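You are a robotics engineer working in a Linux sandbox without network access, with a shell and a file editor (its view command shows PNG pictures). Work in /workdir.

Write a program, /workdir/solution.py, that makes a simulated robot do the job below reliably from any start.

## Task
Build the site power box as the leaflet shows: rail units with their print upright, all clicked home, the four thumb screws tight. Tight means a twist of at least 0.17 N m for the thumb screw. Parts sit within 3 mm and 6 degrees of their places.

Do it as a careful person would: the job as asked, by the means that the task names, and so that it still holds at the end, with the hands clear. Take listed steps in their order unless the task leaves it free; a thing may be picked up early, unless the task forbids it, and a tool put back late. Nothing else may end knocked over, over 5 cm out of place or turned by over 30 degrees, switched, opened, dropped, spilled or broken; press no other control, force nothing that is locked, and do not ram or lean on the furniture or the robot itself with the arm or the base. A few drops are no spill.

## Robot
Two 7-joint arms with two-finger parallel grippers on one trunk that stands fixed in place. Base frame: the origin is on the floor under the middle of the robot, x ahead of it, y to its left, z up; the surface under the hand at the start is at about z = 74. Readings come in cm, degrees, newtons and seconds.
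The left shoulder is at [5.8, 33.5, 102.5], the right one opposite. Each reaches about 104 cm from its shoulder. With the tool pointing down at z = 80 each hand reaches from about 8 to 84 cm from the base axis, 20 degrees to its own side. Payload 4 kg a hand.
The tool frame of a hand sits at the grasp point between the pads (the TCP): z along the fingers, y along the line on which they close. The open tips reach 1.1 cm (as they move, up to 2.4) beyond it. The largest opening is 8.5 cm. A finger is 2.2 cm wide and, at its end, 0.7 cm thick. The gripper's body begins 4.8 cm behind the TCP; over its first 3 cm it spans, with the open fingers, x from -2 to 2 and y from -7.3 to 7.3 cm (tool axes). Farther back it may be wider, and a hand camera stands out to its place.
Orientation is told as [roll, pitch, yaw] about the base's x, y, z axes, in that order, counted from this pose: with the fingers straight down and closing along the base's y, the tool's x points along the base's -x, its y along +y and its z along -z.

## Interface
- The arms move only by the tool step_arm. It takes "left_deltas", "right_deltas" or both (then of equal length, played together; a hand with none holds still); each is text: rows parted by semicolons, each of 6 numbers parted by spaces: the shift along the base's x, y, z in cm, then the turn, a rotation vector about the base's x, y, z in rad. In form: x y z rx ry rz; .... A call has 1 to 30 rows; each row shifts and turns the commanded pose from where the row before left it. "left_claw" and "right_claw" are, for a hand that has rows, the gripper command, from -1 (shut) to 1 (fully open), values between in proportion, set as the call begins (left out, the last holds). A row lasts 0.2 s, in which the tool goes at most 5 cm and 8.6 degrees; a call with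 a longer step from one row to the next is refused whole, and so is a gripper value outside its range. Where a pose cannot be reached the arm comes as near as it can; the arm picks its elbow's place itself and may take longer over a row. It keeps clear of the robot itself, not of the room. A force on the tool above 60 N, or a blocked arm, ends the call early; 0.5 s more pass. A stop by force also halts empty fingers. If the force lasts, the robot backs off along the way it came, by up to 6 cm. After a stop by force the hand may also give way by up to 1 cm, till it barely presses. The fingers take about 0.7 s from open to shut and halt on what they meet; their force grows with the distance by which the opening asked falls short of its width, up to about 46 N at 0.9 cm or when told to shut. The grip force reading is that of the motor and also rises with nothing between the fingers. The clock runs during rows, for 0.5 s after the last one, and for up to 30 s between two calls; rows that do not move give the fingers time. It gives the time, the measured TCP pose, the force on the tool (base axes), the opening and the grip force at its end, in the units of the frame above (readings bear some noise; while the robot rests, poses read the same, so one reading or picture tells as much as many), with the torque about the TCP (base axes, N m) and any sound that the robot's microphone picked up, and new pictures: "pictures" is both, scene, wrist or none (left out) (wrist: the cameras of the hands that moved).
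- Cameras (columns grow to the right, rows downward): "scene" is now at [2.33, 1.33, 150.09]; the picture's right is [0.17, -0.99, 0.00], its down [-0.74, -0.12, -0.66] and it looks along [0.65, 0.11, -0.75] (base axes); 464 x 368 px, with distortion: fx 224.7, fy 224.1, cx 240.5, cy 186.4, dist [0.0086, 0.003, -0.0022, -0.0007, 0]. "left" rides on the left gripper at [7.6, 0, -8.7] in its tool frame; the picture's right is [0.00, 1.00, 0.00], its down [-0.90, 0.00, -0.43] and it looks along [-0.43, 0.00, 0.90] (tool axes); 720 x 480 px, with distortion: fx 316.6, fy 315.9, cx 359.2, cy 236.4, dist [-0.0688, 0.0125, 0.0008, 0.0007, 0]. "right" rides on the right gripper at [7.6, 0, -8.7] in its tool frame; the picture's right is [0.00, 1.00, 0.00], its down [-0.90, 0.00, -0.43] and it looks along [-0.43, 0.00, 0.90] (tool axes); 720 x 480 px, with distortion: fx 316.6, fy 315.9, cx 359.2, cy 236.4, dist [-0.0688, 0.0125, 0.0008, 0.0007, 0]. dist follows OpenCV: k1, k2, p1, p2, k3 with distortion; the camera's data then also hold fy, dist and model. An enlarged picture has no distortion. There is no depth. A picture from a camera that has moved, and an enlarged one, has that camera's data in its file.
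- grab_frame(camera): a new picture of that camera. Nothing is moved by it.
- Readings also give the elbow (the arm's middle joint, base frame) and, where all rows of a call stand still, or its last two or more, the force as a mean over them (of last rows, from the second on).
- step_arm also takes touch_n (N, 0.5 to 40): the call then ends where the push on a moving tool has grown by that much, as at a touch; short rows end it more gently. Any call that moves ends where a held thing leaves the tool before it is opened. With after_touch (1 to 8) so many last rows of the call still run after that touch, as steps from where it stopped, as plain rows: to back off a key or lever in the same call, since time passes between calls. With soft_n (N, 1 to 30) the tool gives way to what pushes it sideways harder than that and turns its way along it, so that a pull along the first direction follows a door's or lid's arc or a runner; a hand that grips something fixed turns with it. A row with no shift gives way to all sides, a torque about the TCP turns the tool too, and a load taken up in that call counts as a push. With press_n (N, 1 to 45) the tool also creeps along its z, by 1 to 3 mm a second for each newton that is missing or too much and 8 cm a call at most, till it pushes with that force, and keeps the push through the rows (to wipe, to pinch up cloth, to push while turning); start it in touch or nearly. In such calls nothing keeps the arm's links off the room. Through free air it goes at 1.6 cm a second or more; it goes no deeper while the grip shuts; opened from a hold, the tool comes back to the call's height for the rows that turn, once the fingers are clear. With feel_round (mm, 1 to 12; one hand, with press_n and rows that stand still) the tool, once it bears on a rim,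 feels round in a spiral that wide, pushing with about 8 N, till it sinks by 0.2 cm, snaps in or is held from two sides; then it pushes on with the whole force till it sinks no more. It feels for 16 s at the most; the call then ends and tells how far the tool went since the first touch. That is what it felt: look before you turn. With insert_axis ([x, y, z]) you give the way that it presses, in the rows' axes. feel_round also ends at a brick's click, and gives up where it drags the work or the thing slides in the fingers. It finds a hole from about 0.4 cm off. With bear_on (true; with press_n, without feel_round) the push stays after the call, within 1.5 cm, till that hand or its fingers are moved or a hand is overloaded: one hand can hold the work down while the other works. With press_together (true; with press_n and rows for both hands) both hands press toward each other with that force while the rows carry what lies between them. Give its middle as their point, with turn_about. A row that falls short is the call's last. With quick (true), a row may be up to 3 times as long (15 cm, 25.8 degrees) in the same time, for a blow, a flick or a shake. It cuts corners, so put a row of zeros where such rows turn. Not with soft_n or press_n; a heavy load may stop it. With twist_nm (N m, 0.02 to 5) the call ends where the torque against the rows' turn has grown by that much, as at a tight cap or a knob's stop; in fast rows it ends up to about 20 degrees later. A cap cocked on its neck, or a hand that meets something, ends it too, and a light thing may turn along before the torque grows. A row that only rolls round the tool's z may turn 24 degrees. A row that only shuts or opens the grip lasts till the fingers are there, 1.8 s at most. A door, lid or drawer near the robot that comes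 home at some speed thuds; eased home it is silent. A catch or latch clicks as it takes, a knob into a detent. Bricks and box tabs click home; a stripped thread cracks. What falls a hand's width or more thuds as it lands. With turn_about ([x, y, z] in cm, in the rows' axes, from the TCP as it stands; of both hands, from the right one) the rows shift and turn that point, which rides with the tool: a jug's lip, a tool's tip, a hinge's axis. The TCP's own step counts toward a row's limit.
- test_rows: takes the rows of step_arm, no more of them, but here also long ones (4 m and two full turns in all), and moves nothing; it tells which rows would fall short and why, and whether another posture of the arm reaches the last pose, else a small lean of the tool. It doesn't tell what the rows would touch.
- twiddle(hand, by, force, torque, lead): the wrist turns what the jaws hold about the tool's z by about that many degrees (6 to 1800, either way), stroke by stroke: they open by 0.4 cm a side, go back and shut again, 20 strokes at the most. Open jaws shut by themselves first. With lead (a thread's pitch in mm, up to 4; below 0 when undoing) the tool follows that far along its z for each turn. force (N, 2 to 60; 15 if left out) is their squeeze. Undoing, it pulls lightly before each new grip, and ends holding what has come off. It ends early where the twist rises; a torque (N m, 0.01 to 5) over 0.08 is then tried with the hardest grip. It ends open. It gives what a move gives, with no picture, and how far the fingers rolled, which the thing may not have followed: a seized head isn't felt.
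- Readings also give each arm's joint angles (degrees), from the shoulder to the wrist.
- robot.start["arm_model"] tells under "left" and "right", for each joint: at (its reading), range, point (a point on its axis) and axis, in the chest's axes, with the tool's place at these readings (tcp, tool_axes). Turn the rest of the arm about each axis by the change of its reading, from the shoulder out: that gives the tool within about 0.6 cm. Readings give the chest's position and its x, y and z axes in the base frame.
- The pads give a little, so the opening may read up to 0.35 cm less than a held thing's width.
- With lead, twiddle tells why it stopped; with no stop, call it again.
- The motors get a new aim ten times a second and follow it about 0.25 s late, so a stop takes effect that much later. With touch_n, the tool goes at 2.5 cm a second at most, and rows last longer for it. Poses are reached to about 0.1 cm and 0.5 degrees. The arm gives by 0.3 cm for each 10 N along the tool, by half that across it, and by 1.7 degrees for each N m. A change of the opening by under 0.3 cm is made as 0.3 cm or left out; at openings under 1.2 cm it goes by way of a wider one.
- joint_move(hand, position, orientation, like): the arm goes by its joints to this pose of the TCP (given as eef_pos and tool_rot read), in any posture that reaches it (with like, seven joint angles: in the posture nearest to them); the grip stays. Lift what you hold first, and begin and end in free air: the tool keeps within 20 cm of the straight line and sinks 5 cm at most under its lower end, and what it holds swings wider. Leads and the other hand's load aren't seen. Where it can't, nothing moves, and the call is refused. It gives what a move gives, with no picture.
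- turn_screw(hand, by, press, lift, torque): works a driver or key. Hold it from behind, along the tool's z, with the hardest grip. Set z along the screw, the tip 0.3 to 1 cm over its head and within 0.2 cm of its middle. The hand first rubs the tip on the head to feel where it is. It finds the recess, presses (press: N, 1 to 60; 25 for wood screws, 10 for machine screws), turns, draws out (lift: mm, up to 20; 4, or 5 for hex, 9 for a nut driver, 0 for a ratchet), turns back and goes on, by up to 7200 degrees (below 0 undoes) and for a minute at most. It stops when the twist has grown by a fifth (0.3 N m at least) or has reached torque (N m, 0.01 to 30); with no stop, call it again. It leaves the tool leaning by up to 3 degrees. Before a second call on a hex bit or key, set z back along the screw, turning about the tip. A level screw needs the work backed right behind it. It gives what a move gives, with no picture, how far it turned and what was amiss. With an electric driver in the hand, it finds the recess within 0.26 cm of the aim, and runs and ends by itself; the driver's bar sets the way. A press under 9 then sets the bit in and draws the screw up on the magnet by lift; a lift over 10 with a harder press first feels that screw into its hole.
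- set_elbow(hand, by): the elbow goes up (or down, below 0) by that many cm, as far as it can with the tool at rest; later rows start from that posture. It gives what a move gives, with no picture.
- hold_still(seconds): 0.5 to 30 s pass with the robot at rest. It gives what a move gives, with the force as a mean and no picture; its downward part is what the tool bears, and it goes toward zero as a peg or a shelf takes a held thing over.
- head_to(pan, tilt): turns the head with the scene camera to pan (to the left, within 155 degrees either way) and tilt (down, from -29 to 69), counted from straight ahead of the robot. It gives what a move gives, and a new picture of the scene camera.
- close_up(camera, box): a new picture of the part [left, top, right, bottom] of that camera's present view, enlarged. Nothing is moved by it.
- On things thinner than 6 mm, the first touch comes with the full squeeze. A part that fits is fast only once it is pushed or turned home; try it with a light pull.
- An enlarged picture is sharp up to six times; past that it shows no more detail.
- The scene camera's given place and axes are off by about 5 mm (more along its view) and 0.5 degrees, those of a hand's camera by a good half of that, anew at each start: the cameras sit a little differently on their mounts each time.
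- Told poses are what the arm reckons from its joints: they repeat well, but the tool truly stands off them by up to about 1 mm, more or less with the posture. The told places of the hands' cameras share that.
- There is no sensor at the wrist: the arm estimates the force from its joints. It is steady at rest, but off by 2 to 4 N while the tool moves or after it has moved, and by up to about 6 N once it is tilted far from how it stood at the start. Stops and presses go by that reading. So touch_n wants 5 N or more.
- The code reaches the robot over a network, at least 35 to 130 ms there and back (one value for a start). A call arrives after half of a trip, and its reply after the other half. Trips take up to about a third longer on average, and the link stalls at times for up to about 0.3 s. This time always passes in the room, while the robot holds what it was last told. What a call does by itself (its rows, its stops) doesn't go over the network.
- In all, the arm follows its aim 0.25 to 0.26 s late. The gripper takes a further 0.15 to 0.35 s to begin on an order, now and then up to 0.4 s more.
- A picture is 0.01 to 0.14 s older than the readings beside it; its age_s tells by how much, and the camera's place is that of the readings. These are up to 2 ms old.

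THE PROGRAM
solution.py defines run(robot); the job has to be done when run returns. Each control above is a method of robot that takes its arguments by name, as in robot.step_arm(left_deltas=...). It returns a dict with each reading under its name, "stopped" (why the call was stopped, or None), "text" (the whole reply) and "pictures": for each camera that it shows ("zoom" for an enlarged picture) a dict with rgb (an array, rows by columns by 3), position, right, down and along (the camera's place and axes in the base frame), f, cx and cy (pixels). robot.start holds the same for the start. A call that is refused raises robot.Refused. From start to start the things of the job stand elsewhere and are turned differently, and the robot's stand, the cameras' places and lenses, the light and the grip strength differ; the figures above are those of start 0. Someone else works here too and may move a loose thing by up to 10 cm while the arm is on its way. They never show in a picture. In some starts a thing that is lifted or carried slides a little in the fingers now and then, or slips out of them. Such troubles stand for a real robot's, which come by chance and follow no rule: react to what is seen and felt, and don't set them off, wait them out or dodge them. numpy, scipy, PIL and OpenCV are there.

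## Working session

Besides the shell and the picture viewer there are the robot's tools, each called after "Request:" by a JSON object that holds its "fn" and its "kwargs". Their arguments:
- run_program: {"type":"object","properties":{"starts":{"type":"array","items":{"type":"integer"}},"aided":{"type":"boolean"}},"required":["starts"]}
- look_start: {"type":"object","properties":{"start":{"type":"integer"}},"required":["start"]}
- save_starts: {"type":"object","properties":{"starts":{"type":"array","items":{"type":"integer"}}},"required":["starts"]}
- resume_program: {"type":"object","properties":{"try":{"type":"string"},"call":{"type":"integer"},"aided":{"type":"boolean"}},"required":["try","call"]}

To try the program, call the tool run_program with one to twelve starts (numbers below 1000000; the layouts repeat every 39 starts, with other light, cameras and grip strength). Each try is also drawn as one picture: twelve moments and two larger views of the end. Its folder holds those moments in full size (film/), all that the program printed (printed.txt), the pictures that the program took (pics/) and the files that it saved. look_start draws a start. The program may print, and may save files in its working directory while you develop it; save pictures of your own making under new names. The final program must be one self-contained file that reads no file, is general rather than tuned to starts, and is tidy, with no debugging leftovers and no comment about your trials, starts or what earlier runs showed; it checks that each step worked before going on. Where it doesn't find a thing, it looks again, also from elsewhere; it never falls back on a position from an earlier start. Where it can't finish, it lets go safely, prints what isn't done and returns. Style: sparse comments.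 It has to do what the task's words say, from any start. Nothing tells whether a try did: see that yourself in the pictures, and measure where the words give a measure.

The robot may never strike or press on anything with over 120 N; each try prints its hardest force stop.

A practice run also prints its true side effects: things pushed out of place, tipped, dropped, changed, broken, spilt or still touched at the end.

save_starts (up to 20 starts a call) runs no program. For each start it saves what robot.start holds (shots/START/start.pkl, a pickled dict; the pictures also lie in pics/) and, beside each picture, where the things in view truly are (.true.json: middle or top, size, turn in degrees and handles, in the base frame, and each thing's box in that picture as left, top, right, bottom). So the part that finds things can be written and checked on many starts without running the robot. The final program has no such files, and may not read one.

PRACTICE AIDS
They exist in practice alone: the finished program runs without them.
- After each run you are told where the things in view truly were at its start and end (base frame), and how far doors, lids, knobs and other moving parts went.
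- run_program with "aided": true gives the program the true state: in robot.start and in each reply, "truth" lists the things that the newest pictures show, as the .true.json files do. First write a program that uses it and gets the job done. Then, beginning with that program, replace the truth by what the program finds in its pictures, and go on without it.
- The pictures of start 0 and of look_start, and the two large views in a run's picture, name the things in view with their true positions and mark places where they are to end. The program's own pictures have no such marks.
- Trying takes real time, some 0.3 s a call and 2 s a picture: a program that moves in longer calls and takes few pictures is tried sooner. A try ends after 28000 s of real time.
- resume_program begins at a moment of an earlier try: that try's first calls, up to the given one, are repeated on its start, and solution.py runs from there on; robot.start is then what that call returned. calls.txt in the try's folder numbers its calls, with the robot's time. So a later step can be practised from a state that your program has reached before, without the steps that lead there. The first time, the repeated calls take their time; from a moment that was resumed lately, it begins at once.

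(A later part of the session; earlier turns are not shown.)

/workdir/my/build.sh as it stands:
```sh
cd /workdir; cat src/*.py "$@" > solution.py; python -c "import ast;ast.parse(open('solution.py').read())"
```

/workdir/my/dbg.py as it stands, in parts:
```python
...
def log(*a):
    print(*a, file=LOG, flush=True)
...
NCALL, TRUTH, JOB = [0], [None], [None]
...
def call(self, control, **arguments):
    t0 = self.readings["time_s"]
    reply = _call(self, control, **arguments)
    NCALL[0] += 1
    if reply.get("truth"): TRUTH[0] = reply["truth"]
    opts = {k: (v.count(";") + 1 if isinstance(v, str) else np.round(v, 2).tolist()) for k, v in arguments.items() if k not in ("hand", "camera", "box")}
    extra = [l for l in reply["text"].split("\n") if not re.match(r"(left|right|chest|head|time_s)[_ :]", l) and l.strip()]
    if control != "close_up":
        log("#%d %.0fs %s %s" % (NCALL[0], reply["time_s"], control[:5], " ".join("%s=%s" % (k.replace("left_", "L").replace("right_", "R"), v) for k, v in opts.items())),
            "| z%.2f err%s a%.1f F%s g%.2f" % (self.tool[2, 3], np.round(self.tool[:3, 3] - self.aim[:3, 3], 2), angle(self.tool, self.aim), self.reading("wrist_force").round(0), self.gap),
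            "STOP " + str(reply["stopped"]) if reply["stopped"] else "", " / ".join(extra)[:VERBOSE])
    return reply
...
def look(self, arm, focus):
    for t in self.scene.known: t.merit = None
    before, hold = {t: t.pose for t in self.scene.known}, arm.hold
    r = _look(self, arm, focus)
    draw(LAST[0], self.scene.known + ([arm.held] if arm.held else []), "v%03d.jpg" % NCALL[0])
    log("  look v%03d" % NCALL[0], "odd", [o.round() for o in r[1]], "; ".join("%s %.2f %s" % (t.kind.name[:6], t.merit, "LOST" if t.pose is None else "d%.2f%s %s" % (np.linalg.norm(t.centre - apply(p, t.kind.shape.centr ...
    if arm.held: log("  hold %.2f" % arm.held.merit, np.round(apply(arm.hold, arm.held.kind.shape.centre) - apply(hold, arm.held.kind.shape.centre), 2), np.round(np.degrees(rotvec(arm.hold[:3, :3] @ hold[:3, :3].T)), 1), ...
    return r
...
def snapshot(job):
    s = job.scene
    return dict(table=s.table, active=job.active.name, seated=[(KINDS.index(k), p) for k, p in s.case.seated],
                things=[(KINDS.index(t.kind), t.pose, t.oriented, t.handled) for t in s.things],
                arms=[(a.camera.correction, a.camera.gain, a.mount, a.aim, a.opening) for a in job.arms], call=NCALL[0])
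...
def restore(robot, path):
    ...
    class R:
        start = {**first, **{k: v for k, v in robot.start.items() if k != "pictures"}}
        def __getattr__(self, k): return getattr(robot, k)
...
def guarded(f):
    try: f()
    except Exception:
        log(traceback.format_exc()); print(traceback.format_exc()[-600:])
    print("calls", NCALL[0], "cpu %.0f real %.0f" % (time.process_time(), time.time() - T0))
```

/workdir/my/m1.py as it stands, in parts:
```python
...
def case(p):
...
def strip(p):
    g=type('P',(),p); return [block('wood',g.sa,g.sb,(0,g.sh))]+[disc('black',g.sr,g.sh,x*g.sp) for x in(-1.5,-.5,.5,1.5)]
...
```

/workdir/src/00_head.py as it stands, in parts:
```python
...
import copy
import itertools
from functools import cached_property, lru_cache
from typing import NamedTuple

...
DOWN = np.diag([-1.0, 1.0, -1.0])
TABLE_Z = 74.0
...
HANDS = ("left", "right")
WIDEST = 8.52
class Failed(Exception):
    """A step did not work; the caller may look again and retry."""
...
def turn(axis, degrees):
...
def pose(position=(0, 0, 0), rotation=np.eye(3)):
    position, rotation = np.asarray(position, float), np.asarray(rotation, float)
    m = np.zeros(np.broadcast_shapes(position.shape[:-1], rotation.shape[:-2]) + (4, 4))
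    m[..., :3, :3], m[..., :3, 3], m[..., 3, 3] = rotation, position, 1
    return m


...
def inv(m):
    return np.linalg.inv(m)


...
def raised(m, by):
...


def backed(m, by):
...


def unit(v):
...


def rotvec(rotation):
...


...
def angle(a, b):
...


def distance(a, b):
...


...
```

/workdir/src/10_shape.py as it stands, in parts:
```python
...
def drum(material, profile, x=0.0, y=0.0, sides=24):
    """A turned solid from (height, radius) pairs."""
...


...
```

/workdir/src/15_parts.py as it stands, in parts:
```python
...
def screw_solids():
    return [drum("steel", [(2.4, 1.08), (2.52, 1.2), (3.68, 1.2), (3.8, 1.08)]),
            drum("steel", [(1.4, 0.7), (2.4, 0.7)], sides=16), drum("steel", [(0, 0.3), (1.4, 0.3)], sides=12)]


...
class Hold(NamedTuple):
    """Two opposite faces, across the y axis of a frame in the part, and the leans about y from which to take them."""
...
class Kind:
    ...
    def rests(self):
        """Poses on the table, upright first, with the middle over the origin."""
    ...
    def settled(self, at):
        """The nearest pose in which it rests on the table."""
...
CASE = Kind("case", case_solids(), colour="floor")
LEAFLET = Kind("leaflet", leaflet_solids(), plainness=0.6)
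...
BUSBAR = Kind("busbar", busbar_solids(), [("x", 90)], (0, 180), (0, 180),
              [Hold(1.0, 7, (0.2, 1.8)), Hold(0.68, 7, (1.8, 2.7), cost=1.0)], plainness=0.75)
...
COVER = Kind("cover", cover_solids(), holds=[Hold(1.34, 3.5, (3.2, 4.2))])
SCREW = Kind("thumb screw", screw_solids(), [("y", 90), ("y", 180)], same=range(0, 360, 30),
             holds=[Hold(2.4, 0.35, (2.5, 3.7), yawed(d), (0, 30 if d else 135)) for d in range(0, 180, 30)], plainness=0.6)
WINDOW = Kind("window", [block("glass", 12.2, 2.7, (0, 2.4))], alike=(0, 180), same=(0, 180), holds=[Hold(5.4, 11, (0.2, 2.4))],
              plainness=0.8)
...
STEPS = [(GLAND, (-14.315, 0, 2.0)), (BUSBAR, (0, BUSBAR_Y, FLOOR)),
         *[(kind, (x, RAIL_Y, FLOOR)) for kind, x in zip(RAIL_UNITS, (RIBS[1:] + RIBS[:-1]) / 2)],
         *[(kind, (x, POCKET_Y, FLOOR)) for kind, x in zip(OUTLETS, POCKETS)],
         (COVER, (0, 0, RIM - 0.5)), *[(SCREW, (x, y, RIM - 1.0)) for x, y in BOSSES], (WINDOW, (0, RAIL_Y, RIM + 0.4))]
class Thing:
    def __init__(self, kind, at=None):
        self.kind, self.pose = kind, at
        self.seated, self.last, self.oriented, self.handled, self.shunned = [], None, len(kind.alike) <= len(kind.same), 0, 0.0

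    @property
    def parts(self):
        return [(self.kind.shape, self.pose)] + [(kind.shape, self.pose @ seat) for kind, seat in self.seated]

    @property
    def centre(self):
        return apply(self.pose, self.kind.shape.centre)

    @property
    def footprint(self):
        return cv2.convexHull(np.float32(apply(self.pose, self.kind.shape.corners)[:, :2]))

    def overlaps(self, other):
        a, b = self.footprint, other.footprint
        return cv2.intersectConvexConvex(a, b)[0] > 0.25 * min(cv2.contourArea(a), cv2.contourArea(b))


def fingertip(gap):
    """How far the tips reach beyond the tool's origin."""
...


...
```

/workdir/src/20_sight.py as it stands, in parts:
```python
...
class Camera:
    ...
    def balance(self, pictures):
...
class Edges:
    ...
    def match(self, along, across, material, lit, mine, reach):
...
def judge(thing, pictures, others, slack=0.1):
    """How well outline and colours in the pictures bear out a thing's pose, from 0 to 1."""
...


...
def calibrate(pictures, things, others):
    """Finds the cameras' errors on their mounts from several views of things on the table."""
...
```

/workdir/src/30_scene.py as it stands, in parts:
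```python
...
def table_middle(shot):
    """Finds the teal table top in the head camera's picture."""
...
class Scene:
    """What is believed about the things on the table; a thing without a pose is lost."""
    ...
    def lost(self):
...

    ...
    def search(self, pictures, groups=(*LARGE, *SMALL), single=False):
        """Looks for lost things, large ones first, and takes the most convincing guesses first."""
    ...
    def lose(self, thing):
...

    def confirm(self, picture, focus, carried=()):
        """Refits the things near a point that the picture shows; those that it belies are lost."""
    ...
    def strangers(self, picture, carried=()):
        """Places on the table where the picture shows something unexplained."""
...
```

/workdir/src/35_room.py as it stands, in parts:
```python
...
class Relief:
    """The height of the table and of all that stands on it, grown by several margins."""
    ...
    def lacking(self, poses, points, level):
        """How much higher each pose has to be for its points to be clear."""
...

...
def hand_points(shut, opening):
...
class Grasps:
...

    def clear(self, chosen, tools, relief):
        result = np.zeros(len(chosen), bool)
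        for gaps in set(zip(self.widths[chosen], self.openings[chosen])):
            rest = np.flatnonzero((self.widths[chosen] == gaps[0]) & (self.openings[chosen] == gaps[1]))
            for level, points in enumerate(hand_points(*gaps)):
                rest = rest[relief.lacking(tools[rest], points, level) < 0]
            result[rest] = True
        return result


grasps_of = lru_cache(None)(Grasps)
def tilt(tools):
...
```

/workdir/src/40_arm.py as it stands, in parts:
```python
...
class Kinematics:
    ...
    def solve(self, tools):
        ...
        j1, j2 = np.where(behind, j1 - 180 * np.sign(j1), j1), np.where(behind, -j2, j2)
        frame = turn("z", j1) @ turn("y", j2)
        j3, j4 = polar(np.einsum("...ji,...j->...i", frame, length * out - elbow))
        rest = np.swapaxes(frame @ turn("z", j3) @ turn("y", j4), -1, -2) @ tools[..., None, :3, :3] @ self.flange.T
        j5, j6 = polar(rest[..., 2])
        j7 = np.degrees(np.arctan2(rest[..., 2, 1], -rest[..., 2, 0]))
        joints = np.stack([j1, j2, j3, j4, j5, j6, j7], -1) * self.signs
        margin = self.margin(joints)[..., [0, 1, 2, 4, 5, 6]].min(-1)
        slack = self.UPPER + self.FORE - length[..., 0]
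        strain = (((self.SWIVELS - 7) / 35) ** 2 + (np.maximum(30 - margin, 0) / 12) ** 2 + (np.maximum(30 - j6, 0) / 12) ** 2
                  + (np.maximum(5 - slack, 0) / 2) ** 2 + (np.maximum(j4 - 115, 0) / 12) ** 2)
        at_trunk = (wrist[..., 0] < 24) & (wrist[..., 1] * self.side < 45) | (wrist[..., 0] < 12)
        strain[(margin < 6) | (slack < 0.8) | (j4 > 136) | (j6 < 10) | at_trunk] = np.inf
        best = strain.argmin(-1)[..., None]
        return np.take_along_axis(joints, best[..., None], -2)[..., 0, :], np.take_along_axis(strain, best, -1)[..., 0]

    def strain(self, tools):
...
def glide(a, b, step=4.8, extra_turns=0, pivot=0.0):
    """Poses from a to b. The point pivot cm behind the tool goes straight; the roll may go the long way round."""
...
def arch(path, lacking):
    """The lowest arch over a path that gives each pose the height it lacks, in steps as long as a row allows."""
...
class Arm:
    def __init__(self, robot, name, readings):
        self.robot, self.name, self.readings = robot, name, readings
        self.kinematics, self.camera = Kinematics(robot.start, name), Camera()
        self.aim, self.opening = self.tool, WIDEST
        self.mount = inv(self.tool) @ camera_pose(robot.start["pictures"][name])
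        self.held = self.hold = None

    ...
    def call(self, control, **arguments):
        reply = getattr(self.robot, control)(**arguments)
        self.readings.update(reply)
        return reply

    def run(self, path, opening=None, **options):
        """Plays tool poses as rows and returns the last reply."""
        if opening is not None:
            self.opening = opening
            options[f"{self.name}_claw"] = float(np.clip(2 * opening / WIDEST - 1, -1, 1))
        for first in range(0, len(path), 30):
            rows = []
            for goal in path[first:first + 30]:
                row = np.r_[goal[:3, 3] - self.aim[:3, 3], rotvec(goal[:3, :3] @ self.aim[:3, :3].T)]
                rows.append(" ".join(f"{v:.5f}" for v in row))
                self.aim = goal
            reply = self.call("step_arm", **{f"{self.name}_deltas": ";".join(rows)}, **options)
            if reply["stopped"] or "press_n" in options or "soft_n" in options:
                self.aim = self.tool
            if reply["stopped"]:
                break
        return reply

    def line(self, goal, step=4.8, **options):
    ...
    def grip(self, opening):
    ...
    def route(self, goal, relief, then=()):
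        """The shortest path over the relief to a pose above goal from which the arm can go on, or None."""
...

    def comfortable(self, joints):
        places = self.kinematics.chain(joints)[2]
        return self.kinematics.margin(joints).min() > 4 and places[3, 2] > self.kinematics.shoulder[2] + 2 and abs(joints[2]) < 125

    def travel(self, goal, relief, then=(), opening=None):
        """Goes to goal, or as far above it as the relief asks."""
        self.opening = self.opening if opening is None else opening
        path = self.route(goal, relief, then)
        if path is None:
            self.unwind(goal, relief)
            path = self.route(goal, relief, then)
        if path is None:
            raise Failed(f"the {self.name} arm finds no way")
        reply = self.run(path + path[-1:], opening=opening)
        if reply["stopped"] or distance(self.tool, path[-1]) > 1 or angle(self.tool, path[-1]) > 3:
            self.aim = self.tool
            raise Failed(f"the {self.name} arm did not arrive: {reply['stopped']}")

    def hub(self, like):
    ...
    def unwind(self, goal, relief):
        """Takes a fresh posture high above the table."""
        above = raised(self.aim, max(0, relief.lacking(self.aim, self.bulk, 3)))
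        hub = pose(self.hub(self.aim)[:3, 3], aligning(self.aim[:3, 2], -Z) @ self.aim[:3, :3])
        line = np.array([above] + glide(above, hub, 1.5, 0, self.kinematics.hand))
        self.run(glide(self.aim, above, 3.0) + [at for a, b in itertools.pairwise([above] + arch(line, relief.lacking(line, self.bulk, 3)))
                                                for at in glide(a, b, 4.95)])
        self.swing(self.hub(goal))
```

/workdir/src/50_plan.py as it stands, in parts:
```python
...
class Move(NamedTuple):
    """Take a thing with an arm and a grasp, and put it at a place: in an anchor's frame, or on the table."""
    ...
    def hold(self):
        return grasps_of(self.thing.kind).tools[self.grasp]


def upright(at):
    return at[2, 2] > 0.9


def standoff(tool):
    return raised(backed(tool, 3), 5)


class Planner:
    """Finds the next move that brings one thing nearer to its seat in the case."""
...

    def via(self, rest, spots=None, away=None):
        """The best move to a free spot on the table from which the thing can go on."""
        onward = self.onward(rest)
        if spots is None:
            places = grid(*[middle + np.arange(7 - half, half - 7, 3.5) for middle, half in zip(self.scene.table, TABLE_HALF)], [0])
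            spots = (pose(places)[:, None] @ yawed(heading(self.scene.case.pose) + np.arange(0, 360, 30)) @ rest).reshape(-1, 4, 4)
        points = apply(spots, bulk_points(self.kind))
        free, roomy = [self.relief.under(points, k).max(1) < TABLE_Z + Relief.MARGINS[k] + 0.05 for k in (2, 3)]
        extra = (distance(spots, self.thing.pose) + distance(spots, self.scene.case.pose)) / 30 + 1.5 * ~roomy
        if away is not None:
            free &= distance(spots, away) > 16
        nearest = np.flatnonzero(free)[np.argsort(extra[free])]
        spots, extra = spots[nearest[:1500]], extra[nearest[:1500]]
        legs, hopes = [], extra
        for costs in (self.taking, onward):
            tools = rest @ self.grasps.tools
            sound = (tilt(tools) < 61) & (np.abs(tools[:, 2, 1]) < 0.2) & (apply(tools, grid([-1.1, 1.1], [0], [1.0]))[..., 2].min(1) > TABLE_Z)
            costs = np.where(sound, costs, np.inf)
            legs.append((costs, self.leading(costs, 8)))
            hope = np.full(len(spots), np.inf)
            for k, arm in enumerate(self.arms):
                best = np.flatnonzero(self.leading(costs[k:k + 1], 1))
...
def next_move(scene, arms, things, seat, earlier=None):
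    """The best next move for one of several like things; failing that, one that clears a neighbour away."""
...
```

View /workdir/my/m.png

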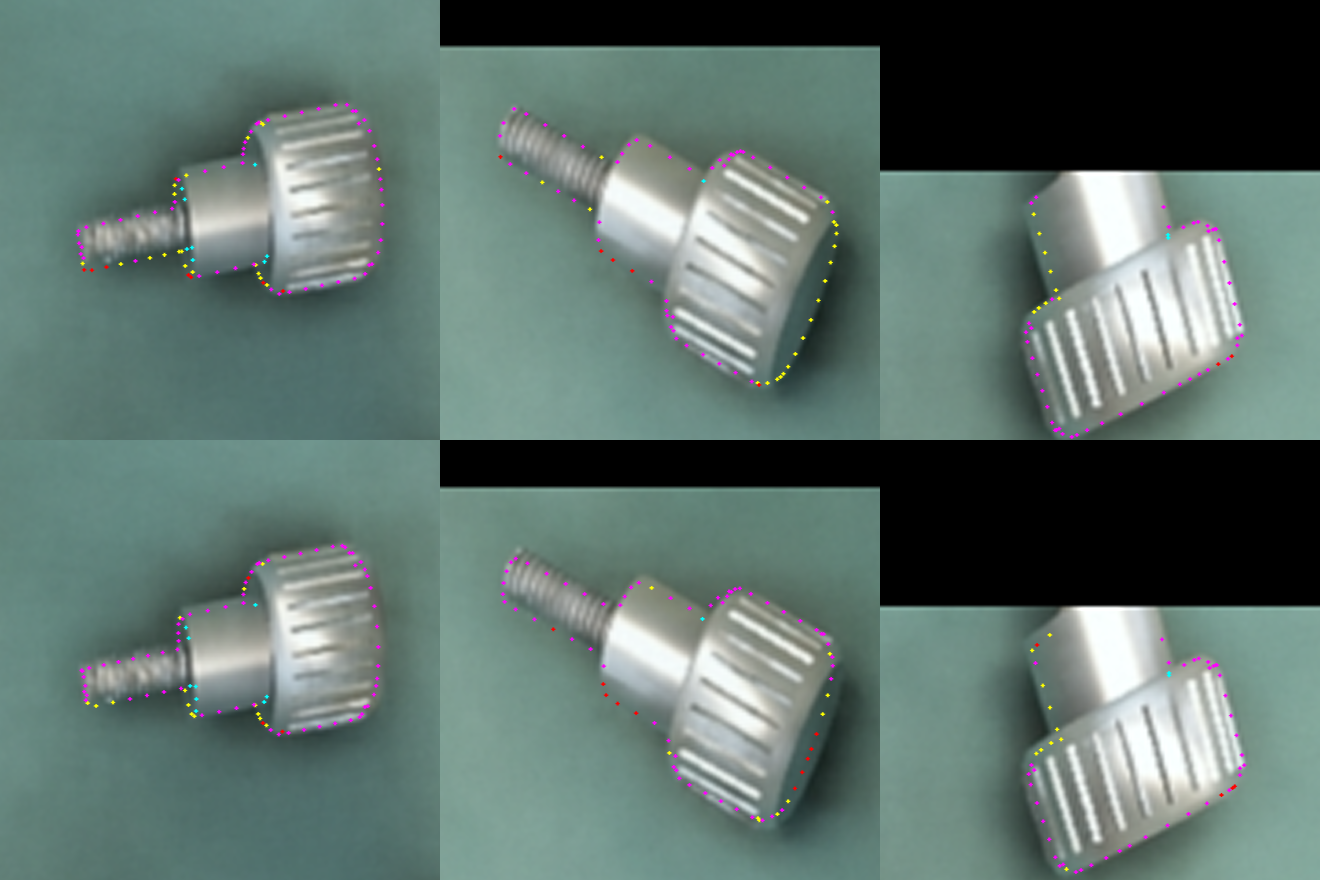

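```bash
cd /workdir; python - <<'E'
def sub(f,a,b):
    s=open(f).read(); assert a in s,(f,a); open(f,'w').write(s.replace(a,b))
sub('src/15_parts.py','''[drum("steel", [(2.4, 1.08), (2.52, 1.2), (3.68, 1.2), (3.8, 1.08)]),
            drum("steel", [(1.4, 0.7), (2.4, 0.7)], sides=16), drum("steel", [(0, 0.3), (1.4, 0.3)], sides=12)]''','''[drum("steel", [(2.4, 0.95), (2.55, 1.1), (3.65, 1.1), (3.8, 0.95)]),
            drum("steel", [(1.4, 0.66), (2.4, 0.66)], sides=16), drum("steel", [(0, 0.25), (1.4, 0.25)], sides=12)]''')
sub('src/15_parts.py','Hold(2.4, 0.35, (2.5, 3.7)','Hold(2.2, 0.35, (2.5, 3.7)')
sub('src/35_room.py','''    def clear(self, chosen, tools, relief):
        result = np.zeros(len(chosen), bool)
        for gaps in set(zip(self.widths[chosen], self.openings[chosen])):
            rest = np.flatnonzero((self.widths[chosen] == gaps[0]) & (self.openings[chosen] == gaps[1]))
            for level, points in enumerate(hand_points(*gaps)):
                rest = rest[relief.lacking(tools[rest], points, level) < 0]
            result[rest] = True
        return result
''','''    def clear(self, chosen, tools, relief, give=0.0):
        """Whether the hand has room at each tool pose, with the gaps of the chosen grasps."""
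        result = np.zeros(len(chosen), bool)
        for gaps in set(zip(self.widths[chosen], self.openings[chosen])):
            rest = np.flatnonzero((self.widths[chosen] == gaps[0]) & (self.openings[chosen] == gaps[1]))
            for level, points in enumerate(hand_points(*gaps)):
                rest = rest[relief.lacking(tools[rest], points, level) < give]
            result[rest] = True
        return result
''')
sub('src/40_arm.py','''+ (np.maximum(j4 - 115, 0) / 12) ** 2)
        at_trunk = (wrist[..., 0] < 24) & (wrist[..., 1] * self.side < 45) | (wrist[..., 0] < 12)
        strain[(margin < 6) | (slack < 0.8) | (j4 > 136) | (j6 < 10) | at_trunk] = np.inf''','''+ (np.maximum(j4 - 115, 0) / 12) ** 2 + (np.minimum(outward + 8, 0) / 12) ** 2)
        in_the_way = (wrist[..., 0] < 24) & (outward < 45) | (wrist[..., 0] < 12) | (outward < -27)
        strain[(margin < 6) | (slack < 0.8) | (j4 > 136) | (j6 < 10) | in_the_way] = np.inf''')
sub('src/40_arm.py','''        slack = self.UPPER + self.FORE - length[..., 0]
''','''        slack, outward = self.UPPER + self.FORE - length[..., 0], wrist[..., 1] * self.side
''')
sub('src/40_arm.py','''        reply = getattr(self.robot, control)(**arguments)
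''','''        try:
            reply = getattr(self.robot, control)(**arguments)
        except self.robot.Refused as refusal:
            raise Failed(f"{control} was refused: {refusal}") from refusal
''')
sub('src/40_arm.py','''        for first in range(0, len(path), 30):
            rows = []
            for goal in path[first:first + 30]:
                row = np.r_[goal[:3, 3] - self.aim[:3, 3], rotvec(goal[:3, :3] @ self.aim[:3, :3].T)]
                rows.append(" ".join(f"{v:.5f}" for v in row))
                self.aim = goal
            reply = self.call("step_arm", **{f"{self.name}_deltas": ";".join(rows)}, **options)
            if reply["stopped"] or "press_n" in options or "soft_n" in options:
                self.aim = self.tool
            if reply["stopped"]:
                break
        return reply
''','''        for first in range(0, len(path), 30):
            steps = list(itertools.pairwise([self.aim] + path[first:first + 30]))
            rows = [np.r_[b[:3, 3] - a[:3, 3], rotvec(b[:3, :3] @ a[:3, :3].T)] for a, b in steps]
            text = ";".join(" ".join(f"{v:.5f}" for v in row) for row in rows)
            reply = self.call("step_arm", **{f"{self.name}_deltas": text}, **options)
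            self.aim = steps[-1][1]
            if reply["stopped"]:
                way = np.array([at for a, b in steps for at in [a] + glide(a, b, 0.05)])
                self.aim = way[np.argmin(distance(way, self.tool) + angle(way, self.tool) / 10)]
                break
        return reply
''')
sub('src/40_arm.py','''        path = self.route(goal, relief, then)
        if path is None:
            self.unwind(goal, relief)
            path = self.route(goal, relief, then)
        if path is None:
            raise Failed(f"the {self.name} arm finds no way")
        reply = self.run(path + path[-1:], opening=opening)
        if reply["stopped"] or distance(self.tool, path[-1]) > 1 or angle(self.tool, path[-1]) > 3:
            self.aim = self.tool
            raise Failed(f"the {self.name} arm did not arrive: {reply['stopped']}")
''','''        for afresh in (False, True):
            if afresh:
                self.unwind(goal, relief)
            path = self.route(goal, relief, then)
            if path is not None:
                self.free(path + path[-1:], opening)
                self.aim = self.tool
                if distance(self.aim, path[-1]) < 1 and angle(self.aim, path[-1]) < 3:
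                    return
        raise Failed(f"the {self.name} arm finds no way")

    def free(self, path, opening=None):
        """Plays a path on which nothing should be met or lost."""
        stopped = self.run(path, opening)["stopped"]
        if stopped or self.emptied:
            raise Failed(f"the {self.name} arm was interrupted: {stopped}")
''')
sub('src/40_arm.py','''        self.run(glide(self.aim, above, 3.0) + [at for a, b in itertools.pairwise([above] + arch(line, relief.lacking(line, self.bulk, 3)))
                                                for at in glide(a, b, 4.95)])
''','''        over = [self.aim, above] + arch(line, relief.lacking(line, self.bulk, 3))
        self.free([at for a, b in itertools.pairwise(over) for at in glide(a, b, 4.95)])
''')
sub('src/40_arm.py','''    @property
    def bulk(self):''','''    @property
    def emptied(self):
        return self.held is not None and self.gap < grasps_of(self.held.kind).widths[self.grasp] - 0.5

    @property
    def bulk(self):''')
sub('src/40_arm.py','self.held = self.hold = None','self.held = self.hold = self.grasp = None')
sub('src/50_plan.py','''    def via(self, rest, spots=None, away=None):
        """The best move to a free spot on the table from which the thing can go on."""
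        onward = self.onward(rest)
        if spots is None:
''','''    def free_spots(self, rest, near, spots=None, away=None):
        """Poses on the table with room around them, and what each costs, the handiest first."""
        if spots is None:
''')
sub('src/50_plan.py','''        extra = (distance(spots, self.thing.pose) +''','''        extra = (distance(spots, near) +''')
sub('src/50_plan.py','''        nearest = np.flatnonzero(free)[np.argsort(extra[free])]
        spots, extra = spots[nearest[:1500]], extra[nearest[:1500]]
        legs, hopes''','''        nearest = np.flatnonzero(free)[np.argsort(extra[free])][:1500]
        return spots[nearest], extra[nearest]

    def stow(self, arm):
        """Where an arm can set down what it holds, as it holds it."""
        moves = []
        for rest in (self.kind.rests[:, None] @ self.kind.alike).reshape(-1, 4, 4)[self.kind is SCREW:]:
            spots, extra = self.free_spots(rest, arm.aim)
            tools = spots @ inv(arm.hold)
            costs = extra + arm.kinematics.strain(raised(tools, 3)) + (tilt(tools) / 45) ** 2 + angle(arm.aim, tools) / 60
            best = np.argsort(costs)[:100]
            best = best[(tilt(tools[best]) < 70) & self.grasps.clear(np.full(len(best), arm.grasp), tools[best], self.relief, 0.1)]
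            moves += [Move(costs[k], self.thing, arm, arm.grasp, spots[k]) for k in best[:1] if np.isfinite(costs[k])]
        return min(moves, key=lambda m: m.cost, default=None)

    def via(self, rest, spots=None, away=None):
        """The best move to a free spot on the table from which the thing can go on."""
        onward = self.onward(rest)
        spots, extra = self.free_spots(rest, self.thing.pose, spots, away)
        legs, hopes''')
E
cat > src/60_job.py <<'E'


# ---------------------------------------------------------------- the job

AHEAD, AT_HAND = (150, 10, 570, 290), (70, 10, 650, 397)
WIDE_VIEWS = [(-19, 16), (-19, 45), (7, 45), (7, 16)]
CLOSE_VIEWS = [(-22, 11), (-22, 32), (-22, 53), (0, 53), (0, 32), (0, 11), (20, 11), (20, 32), (20, 53)]


class Job:
    def __init__(self, robot):
        readings = dict(robot.start)
        self.arms = [Arm(robot, name, readings) for name in HANDS]
        self.scene = Scene(table_middle(robot.start["pictures"]["scene"]))
        self.active = self.arms[0]

    def relief(self, *but):
        return Relief(self.scene.table, self.scene.parts(*but))

    def park(self, arm):
        arm.travel(pose((36, 48 * arm.kinematics.side, 105), turn("z", 180) @ DOWN), self.relief(), opening=WIDEST)

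    def use(self, arm):
        if self.active is not arm:
            self.park(self.active)
        self.active = arm

    # ------------------------------------------------------------ looking

    def overlook(self, point, far, arms=None, yaws=range(90, 271, 30), leans=(0, 25, 45)):
        """A picture of a point from far cm away, or None if there is no way there."""
        choices = []
        for arm in arms or self.arms:
            turns = pose(rotation=(turn("z", yaws)[:, None] @ turn("y", leans) @ DOWN).reshape(-1, 3, 3))
            cameras = turns @ arm.mount
            tools = pose(point - far * cameras[:, :3, :3] @ unit(np.array([0, -0.27, 1])) - cameras[:, :3, 3]) @ turns
            costs = arm.kinematics.strain(tools) + angle(arm.aim, tools) / 90 + 3 * (arm is not self.active)
            choices.append((costs.min(), arm, tools[costs.argmin()]))
        cost, arm, tool = min(choices, key=lambda choice: choice[0])
        if np.isfinite(cost):
            with suppress(Failed):
                self.use(arm)
                arm.travel(tool, self.relief(), opening=WIDEST)
                return arm.picture(AHEAD)

    def sweep(self, arm, views, far):
        """Pictures of the arm's half of the table, one by one."""
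        for x, y in views:
            place = np.r_[self.scene.table + (x, y * arm.kinematics.side), TABLE_Z]
            picture = self.overlook(place, far, [arm], [180], [25]) or self.overlook(place, far - 3, [arm])
            if picture:
                yield picture

    def survey(self):
        scene, pictures = self.scene, []
        for arm in self.arms:
            arm.line(raised(arm.aim, max(0, 105 - arm.aim[2, 3])), opening=WIDEST)
        for arm in self.arms[::-1]:
            own = list(self.sweep(arm, WIDE_VIEWS, 48))
            own += filter(None, [self.overlook(np.r_[scene.table - (9, 0), TABLE_Z], 36, [arm], [yaw]) for yaw in (115, 245)])
            arm.camera.balance(own)
            pictures += own
        scene.search(pictures, LARGE, single=True)
        calibrate(pictures, [t for t in scene.known if t.kind is not LEAFLET], [])
        scene.search(pictures)
        calibrate(pictures, [t for t in scene.known if t.kind not in (LEAFLET, WINDOW, SCREW, BUSBAR)], [])
        if scene.lost:
            self.recover([place for picture in pictures for place in scene.strangers(picture)])

    def rescan(self, place):
        picture = self.overlook(np.r_[place[:2], TABLE_Z], 38)
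        if picture:
            self.scene.confirm(picture, place)
            self.scene.search([picture])

    def recover(self, suspects=()):
        """Looks for lost things: where they were and at unexplained places, then all over the table."""
        scene, tried = self.scene, []
        for place in [t.last for t in scene.lost if t.last is not None] + list(suspects):
            if scene.lost and all(np.linalg.norm(place - other) > 8 for other in tried):
                tried.append(place)
                self.rescan(place)
        for arm in sorted(self.arms, key=lambda arm: arm is not self.active):
            views = self.sweep(arm, CLOSE_VIEWS, 36)
            while scene.lost and (picture := next(views, None)):
                scene.search([picture])
        for thing in scene.lost:
            thing.last = None

    def find(self, kind):
        """The things of a kind that lie on the table."""
        scene = self.scene
        if any(t.last is not None for t in scene.lost) or not {kind, CASE} <= {t.kind for t in scene.known}:
            self.recover()
        for wanted in (CASE, kind):
            if not any(t.kind is wanted for t in scene.known):
                raise Failed(f"the {wanted.name} is not to be seen")
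        return [t for t in scene.known if t.kind is kind]

    def look(self, arm, focus):
        """Checks the surroundings of a point from where the hand is; returns the places near it that are unexplained."""
        scene, picture = self.scene, arm.picture(AT_HAND)
        carried = self.check_hold(arm, picture) if arm.held else []
        scene.confirm(picture, focus, carried)
        return [place for place in scene.strangers(picture, carried) if np.linalg.norm((place - focus)[:2]) < 10]

    def check_hold(self, arm, picture):
        """Measures how the thing lies in the fingers."""
        thing, others, pads = arm.held, self.scene.parts(), backed(arm.tool, 1 - fingertip(arm.gap))
        trials = []
        for slide, swivel in [(0, 0), (1, 0), (0, 18), (0, -18), (1, 18), (1, -18), (0, 40), (0, -40)]:
            trial = Thing(thing.kind, pads @ pose(slide * Z, turn("y", swivel)) @ inv(pads) @ arm.tool @ arm.hold)
            fit(trial, [picture], others, IN_HAND, pads)
            trials.append((judge(trial, [picture], others) - 0.08 * bool(trials), trial.pose))
            if trials[0][0] > 0.5 * thing.kind.plainness:
                break
        thing.merit, thing.pose = max(trials, key=lambda trial: trial[0])
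        arm.hold = inv(arm.tool) @ thing.pose
        return thing.parts

    def approach(self, kind, seat):
        """Plans a move and checks it from close by until it holds."""
        scene, move, seen, examined = self.scene, None, None, False
        for attempt in range(7):
            things = self.find(kind)
            move = next_move(scene, self.arms, [move.thing] if move and move.thing in things else things, seat, move)
            arm, thing = move.arm, move.thing
            view = arm.within_reach(standoff(thing.pose @ move.hold))
            if seen is thing and arm is self.active and (attempt > 3 or distance(arm.aim, view) < 8 and angle(arm.aim, view) < 35):
                return move
            with move.shunned_on_failure():
                self.use(arm)
                arm.travel(view, self.relief(), [thing.pose @ move.hold], WIDEST)
            odd = self.look(arm, thing.centre)
            seen = thing if all(t.last is None for t in scene.lost) else None
            if seen and not examined and (odd or move.anchor is not None and not thing.oriented):
                self.rescan(odd[0] if odd else thing.centre)
                seen, examined = None, True
        raise Failed(f"the {kind.name} could not be made out")

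    # ------------------------------------------------------------ handling

    def take(self, move):
        arm, thing, grasps = move.arm, move.thing, grasps_of(move.thing.kind)
        tool = thing.pose @ move.hold
        arm.travel(tool, self.relief(), opening=grasps.openings[move.grasp])
        if arm.line(tool, 2.0, touch_n=12)["stopped"]:
            raise Failed(f"the fingers met something at the {thing.kind.name}")
        arm.grip(0.0)
        if not -0.45 < arm.gap - grasps.widths[move.grasp] < 0.25:
            arm.grip(grasps.openings[move.grasp])
            raise Failed(f"the fingers did not close on the {thing.kind.name}")
        arm.held, arm.hold, arm.grasp = thing, inv(move.hold), move.grasp
        self.scene.things.remove(thing)
        arm.free(glide(arm.aim, raised(arm.aim, 1.5), 0.75))

    def release(self, arm):
        thing = arm.held
        thing.pose = arm.tool @ arm.hold
        arm.grip(grasps_of(thing.kind).openings[arm.grasp])
        arm.held = None
        arm.line(raised(arm.aim, 2.5), 1.25)
        return thing

    def hover(self, move):
        """Brings the held thing straight over its place and returns the tool's pose at that place."""
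        arm = move.arm
        for _ in range(3):
            arm.travel(move.goal @ inv(arm.hold), self.relief())
            self.look(arm, move.goal[:3, 3])
            if self.scene.case.pose is None:
                raise Failed("the case has moved")
            tool = move.goal @ inv(arm.hold)
            above = raised(tool, arm.aim[2, 3] - tool[2, 3])
            if distance(above, arm.aim) < 1 and angle(above, arm.aim) < 6:
                break
        if not grasps_of(move.thing.kind).clear(np.array([arm.grasp]), tool[None], self.relief(), 0.4)[0]:
            raise Failed(f"the {move.thing.kind.name} has slid in the fingers")
        arm.free(glide(arm.aim, above))
        return tool

    def set_down(self, move):
        arm, thing = move.arm, move.thing
        tool = self.hover(move)
        arm.line(raised(tool, -0.15), 2.0, touch_n=8)
        if arm.tool[2, 3] - tool[2, 3] > 0.7:
            raise Failed(f"something is under the {thing.kind.name}")
        self.release(arm)
        thing.pose, thing.handled, thing.shunned = thing.kind.settled(thing.pose), thing.handled + 1, 0.0
        self.scene.things.append(thing)

    def seat(self, move):
        arm, kind = move.arm, move.thing.kind
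        for attempt in range(3):
            tool = self.hover(move)
            arm.line(raised(tool, -1.5), 2.0, touch_n=10)
            proud = arm.tool[2, 3] - tool[2, 3]
            log("  proud %.2f" % proud)
            if arm.emptied:
                raise Failed(f"the {kind.name} slipped")
            if proud < 0.7:
                if kind not in (SCREW, COVER):
                    arm.line(raised(arm.aim, -5), 1.0, touch_n=40)
                    log("  proud %.2f" % (arm.tool[2, 3] - tool[2, 3]))
                self.release(arm)
                self.scene.case.seated.append((kind, move.place))
                return
        raise Failed(f"the {kind.name} does not go into its place")

    def let_go(self):
        """Frees the hand after a mishap."""
        arm, scene = self.active, self.scene
        for _ in range(3):
            if arm.emptied:
                thing, arm.held = arm.held, None
                thing.pose = arm.tool @ arm.hold
                scene.things.append(thing)
                scene.lose(thing)
            if arm.held:
                with suppress(Failed):
                    self.set_down(Planner(scene, self.arms, arm.held, None).stow(arm))

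    def advance(self, kind, seat):
        """One move toward seating a part; tells whether it is seated."""
        move = self.approach(kind, seat)
        with move.shunned_on_failure():
            self.take(move)
        if move.anchor is None:
            self.set_down(move)
            return False
        self.seat(move)
        return True

    def install(self, kind, seat):
        trouble = Failed(f"the {kind.name} could not be brought to its place")
        for _ in range(12):
            try:
                if self.advance(kind, seat):
                    return
            except Failed as failure:
                trouble = failure
                log("FAILED", failure)
                self.let_go()
        raise trouble

    def build(self):
        self.survey()
        for kind, place in STEPS:
            self.install(kind, pose(place))


def run(robot):
    Job(robot).build()
E
python - <<'E'
def sub(f,a,b):
    s=open(f).read(); assert a in s,(f,a); open(f,'w').write(s.replace(a,b))
sub('/workdir/src/00_head.py','import itertools\n','import itertools\nfrom contextlib import contextmanager, suppress\n')
sub('/workdir/src/50_plan.py','''        return grasps_of(self.thing.kind).tools[self.grasp]
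''','''        return grasps_of(self.thing.kind).tools[self.grasp]

    @contextmanager
    def shunned_on_failure(self):
        try:
            yield
        except Failed:
            families = grasps_of(self.thing.kind).families
            mine = np.array([name == self.arm.name for name in HANDS])
            self.thing.shunned = self.thing.shunned + 4.0 * np.outer(mine, families == families[self.grasp])
            raise
''')
sub('/workdir/src/50_plan.py','''        return min(moves, key=lambda m: m.cost, default=None)
''','''        if not moves:
            raise Failed(f"there is no room for the {self.kind.name}")
        return min(moves, key=lambda m: m.cost)
''')
sub('/workdir/src/40_arm.py','''    def comfortable(self, joints):''','''    def within_reach(self, tool):
        """The pose, drawn toward the shoulder as far as need be."""
        inward = unit((self.kinematics.shoulder - tool[:3, 3]) * (1, 1, 0))
        tools = pose(np.outer([0, 1.5, 3, 4.5], inward)) @ tool
        return tools[np.argmax(np.isfinite(self.kinematics.strain(tools)))]

    def comfortable(self, joints):''')
sub('/workdir/my/dbg.py','[o.round() for o in r[1]]','[o.round() for o in r]')
sub('/workdir/my/dbg.py','''    extra = [l for l in reply["text"].split("\\n") if not re.match(r"(left|right|chest|head|time_s)[_ :]", l) and l.strip()]''','''    extra = [l for l in reply["text"].split("\\n") if not re.match(r"(left|right|chest|head|time_s)[_ :]", l) and l.strip() and l != reply["stopped"]]''')
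sub('/workdir/my/dbg.py','''"STOP " + str(reply["stopped"]) if''','''"STOP " + re.sub(r"stopped in row|\\(\\w+ hand\\)|; the commanded pose now lies on the row's line, as far along as the tool got", "", reply["stopped"]).replace("the force on the tool changed by as much as was asked", "touch") if''')
E
cat > my/e1.py <<'E'
def run(robot):
    def f():
        job=Job(robot); job.survey()
        for kind, place in STEPS[:15]: job.install(kind, pose(place))
        pickle.dump(snapshot(job), open("s%03d.pkl" % NCALL[0], "wb"))
    guarded(f)
E
bash my/build.sh my/dbg.py my/e1.py; cat my/g3.py my/gpar.sh
```

```text
import sys
exec(open('/workdir/my/env.py').read())
NAMES={'power box case':CASE,'power box cover':COVER,'copper busbar':BUSBAR,'cable gland':GLAND,'yellow site outlet':YELLOW_OUTLET,'blue site outlet':BLUE_OUTLET,**{k.name:k for k in RAIL_UNITS}}
class Rob: pass
def world(s):
    r=Rob(); r.start=pickle.load(open(f'/workdir/shots/{s}/start.pkl','rb')); rd=dict(r.start); arms=[Arm(r,h,rd) for h in HANDS]
    S=Scene(table_middle(r.start['pictures']['scene']))
    if os.path.exists(f'/workdir/my/lab{s}.pkl'):
        for t,(n,p) in zip(S.things,pickle.load(open(f'/workdir/my/lab{s}.pkl','rb'))):
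            if t.kind in (LEAFLET,STRIP,SCREW,WINDOW): t.pose=p
    else:
        S.things[1].pose=pose([S.table[0]+12,S.table[1],74],turn('z',-90)); S.things[2].pose=pose([S.table[0]-23,S.table[1]-2,74],turn('z',90))
    for d in truth(s):
        k=NAMES[d['name']]; t=next((t for t in S.lost if t.kind is k),None)
        if t: t.pose=pose(np.array(d['centre'])*(1,1,0),turn('z',d['yaw']+180*(d['tilt']>0 and k in OUTLETS)))@k.rests[int(d['tilt']>0)]
    return S,arms
if __name__=='__main__':
  for s in map(int,sys.argv[1:]):
    S,arms=world(s); out=[]; t0=time.time(); n=0
    for kind,place in STEPS:
        seat=pose(place); o=kind.name[:4]+':'
        for tries in range(6):
            things=[t for t in S.known if t.kind is kind]
            if not things: break
            try: m=next_move(S,arms,things,seat)
            except Failed as e: o+='FAIL'; S.things.remove(things[0]); break
            n+=1; g=grasps_of(m.thing.kind)
            o+='%s%s%.0f/%.0f%s(%.0f)'%('*'*(m.thing.kind is not kind),m.arm.name[0],tilt(m.thing.pose@m.hold),tilt(m.goal@m.hold),'W'*int(g.widths[m.grasp]>7)+'L'*int(not upright(m.goal)),m.cost)
            m.arm.aim=raised(m.goal@m.hold,8); m.thing.pose=m.goal; m.thing.handled+=1
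            if m.anchor is S.case: S.things.remove(m.thing); break
        else: o+='LOOP'
        S.case.seated.append((kind,seat)); out.append(o)
    print(s,S.case.pose[:2,3].round(),'n',n,'t%.0f'%(time.time()-t0),' '.join(out),flush=True)
export OMP_NUM_THREADS=1 OPENBLAS_NUM_THREADS=1; cd /workdir
(python my/g3.py $1 > /tmp/a.txt 2>&1 & python my/g3.py $2 > /tmp/b.txt 2>&1; wait); cat /tmp/a.txt /tmp/b.txt
```

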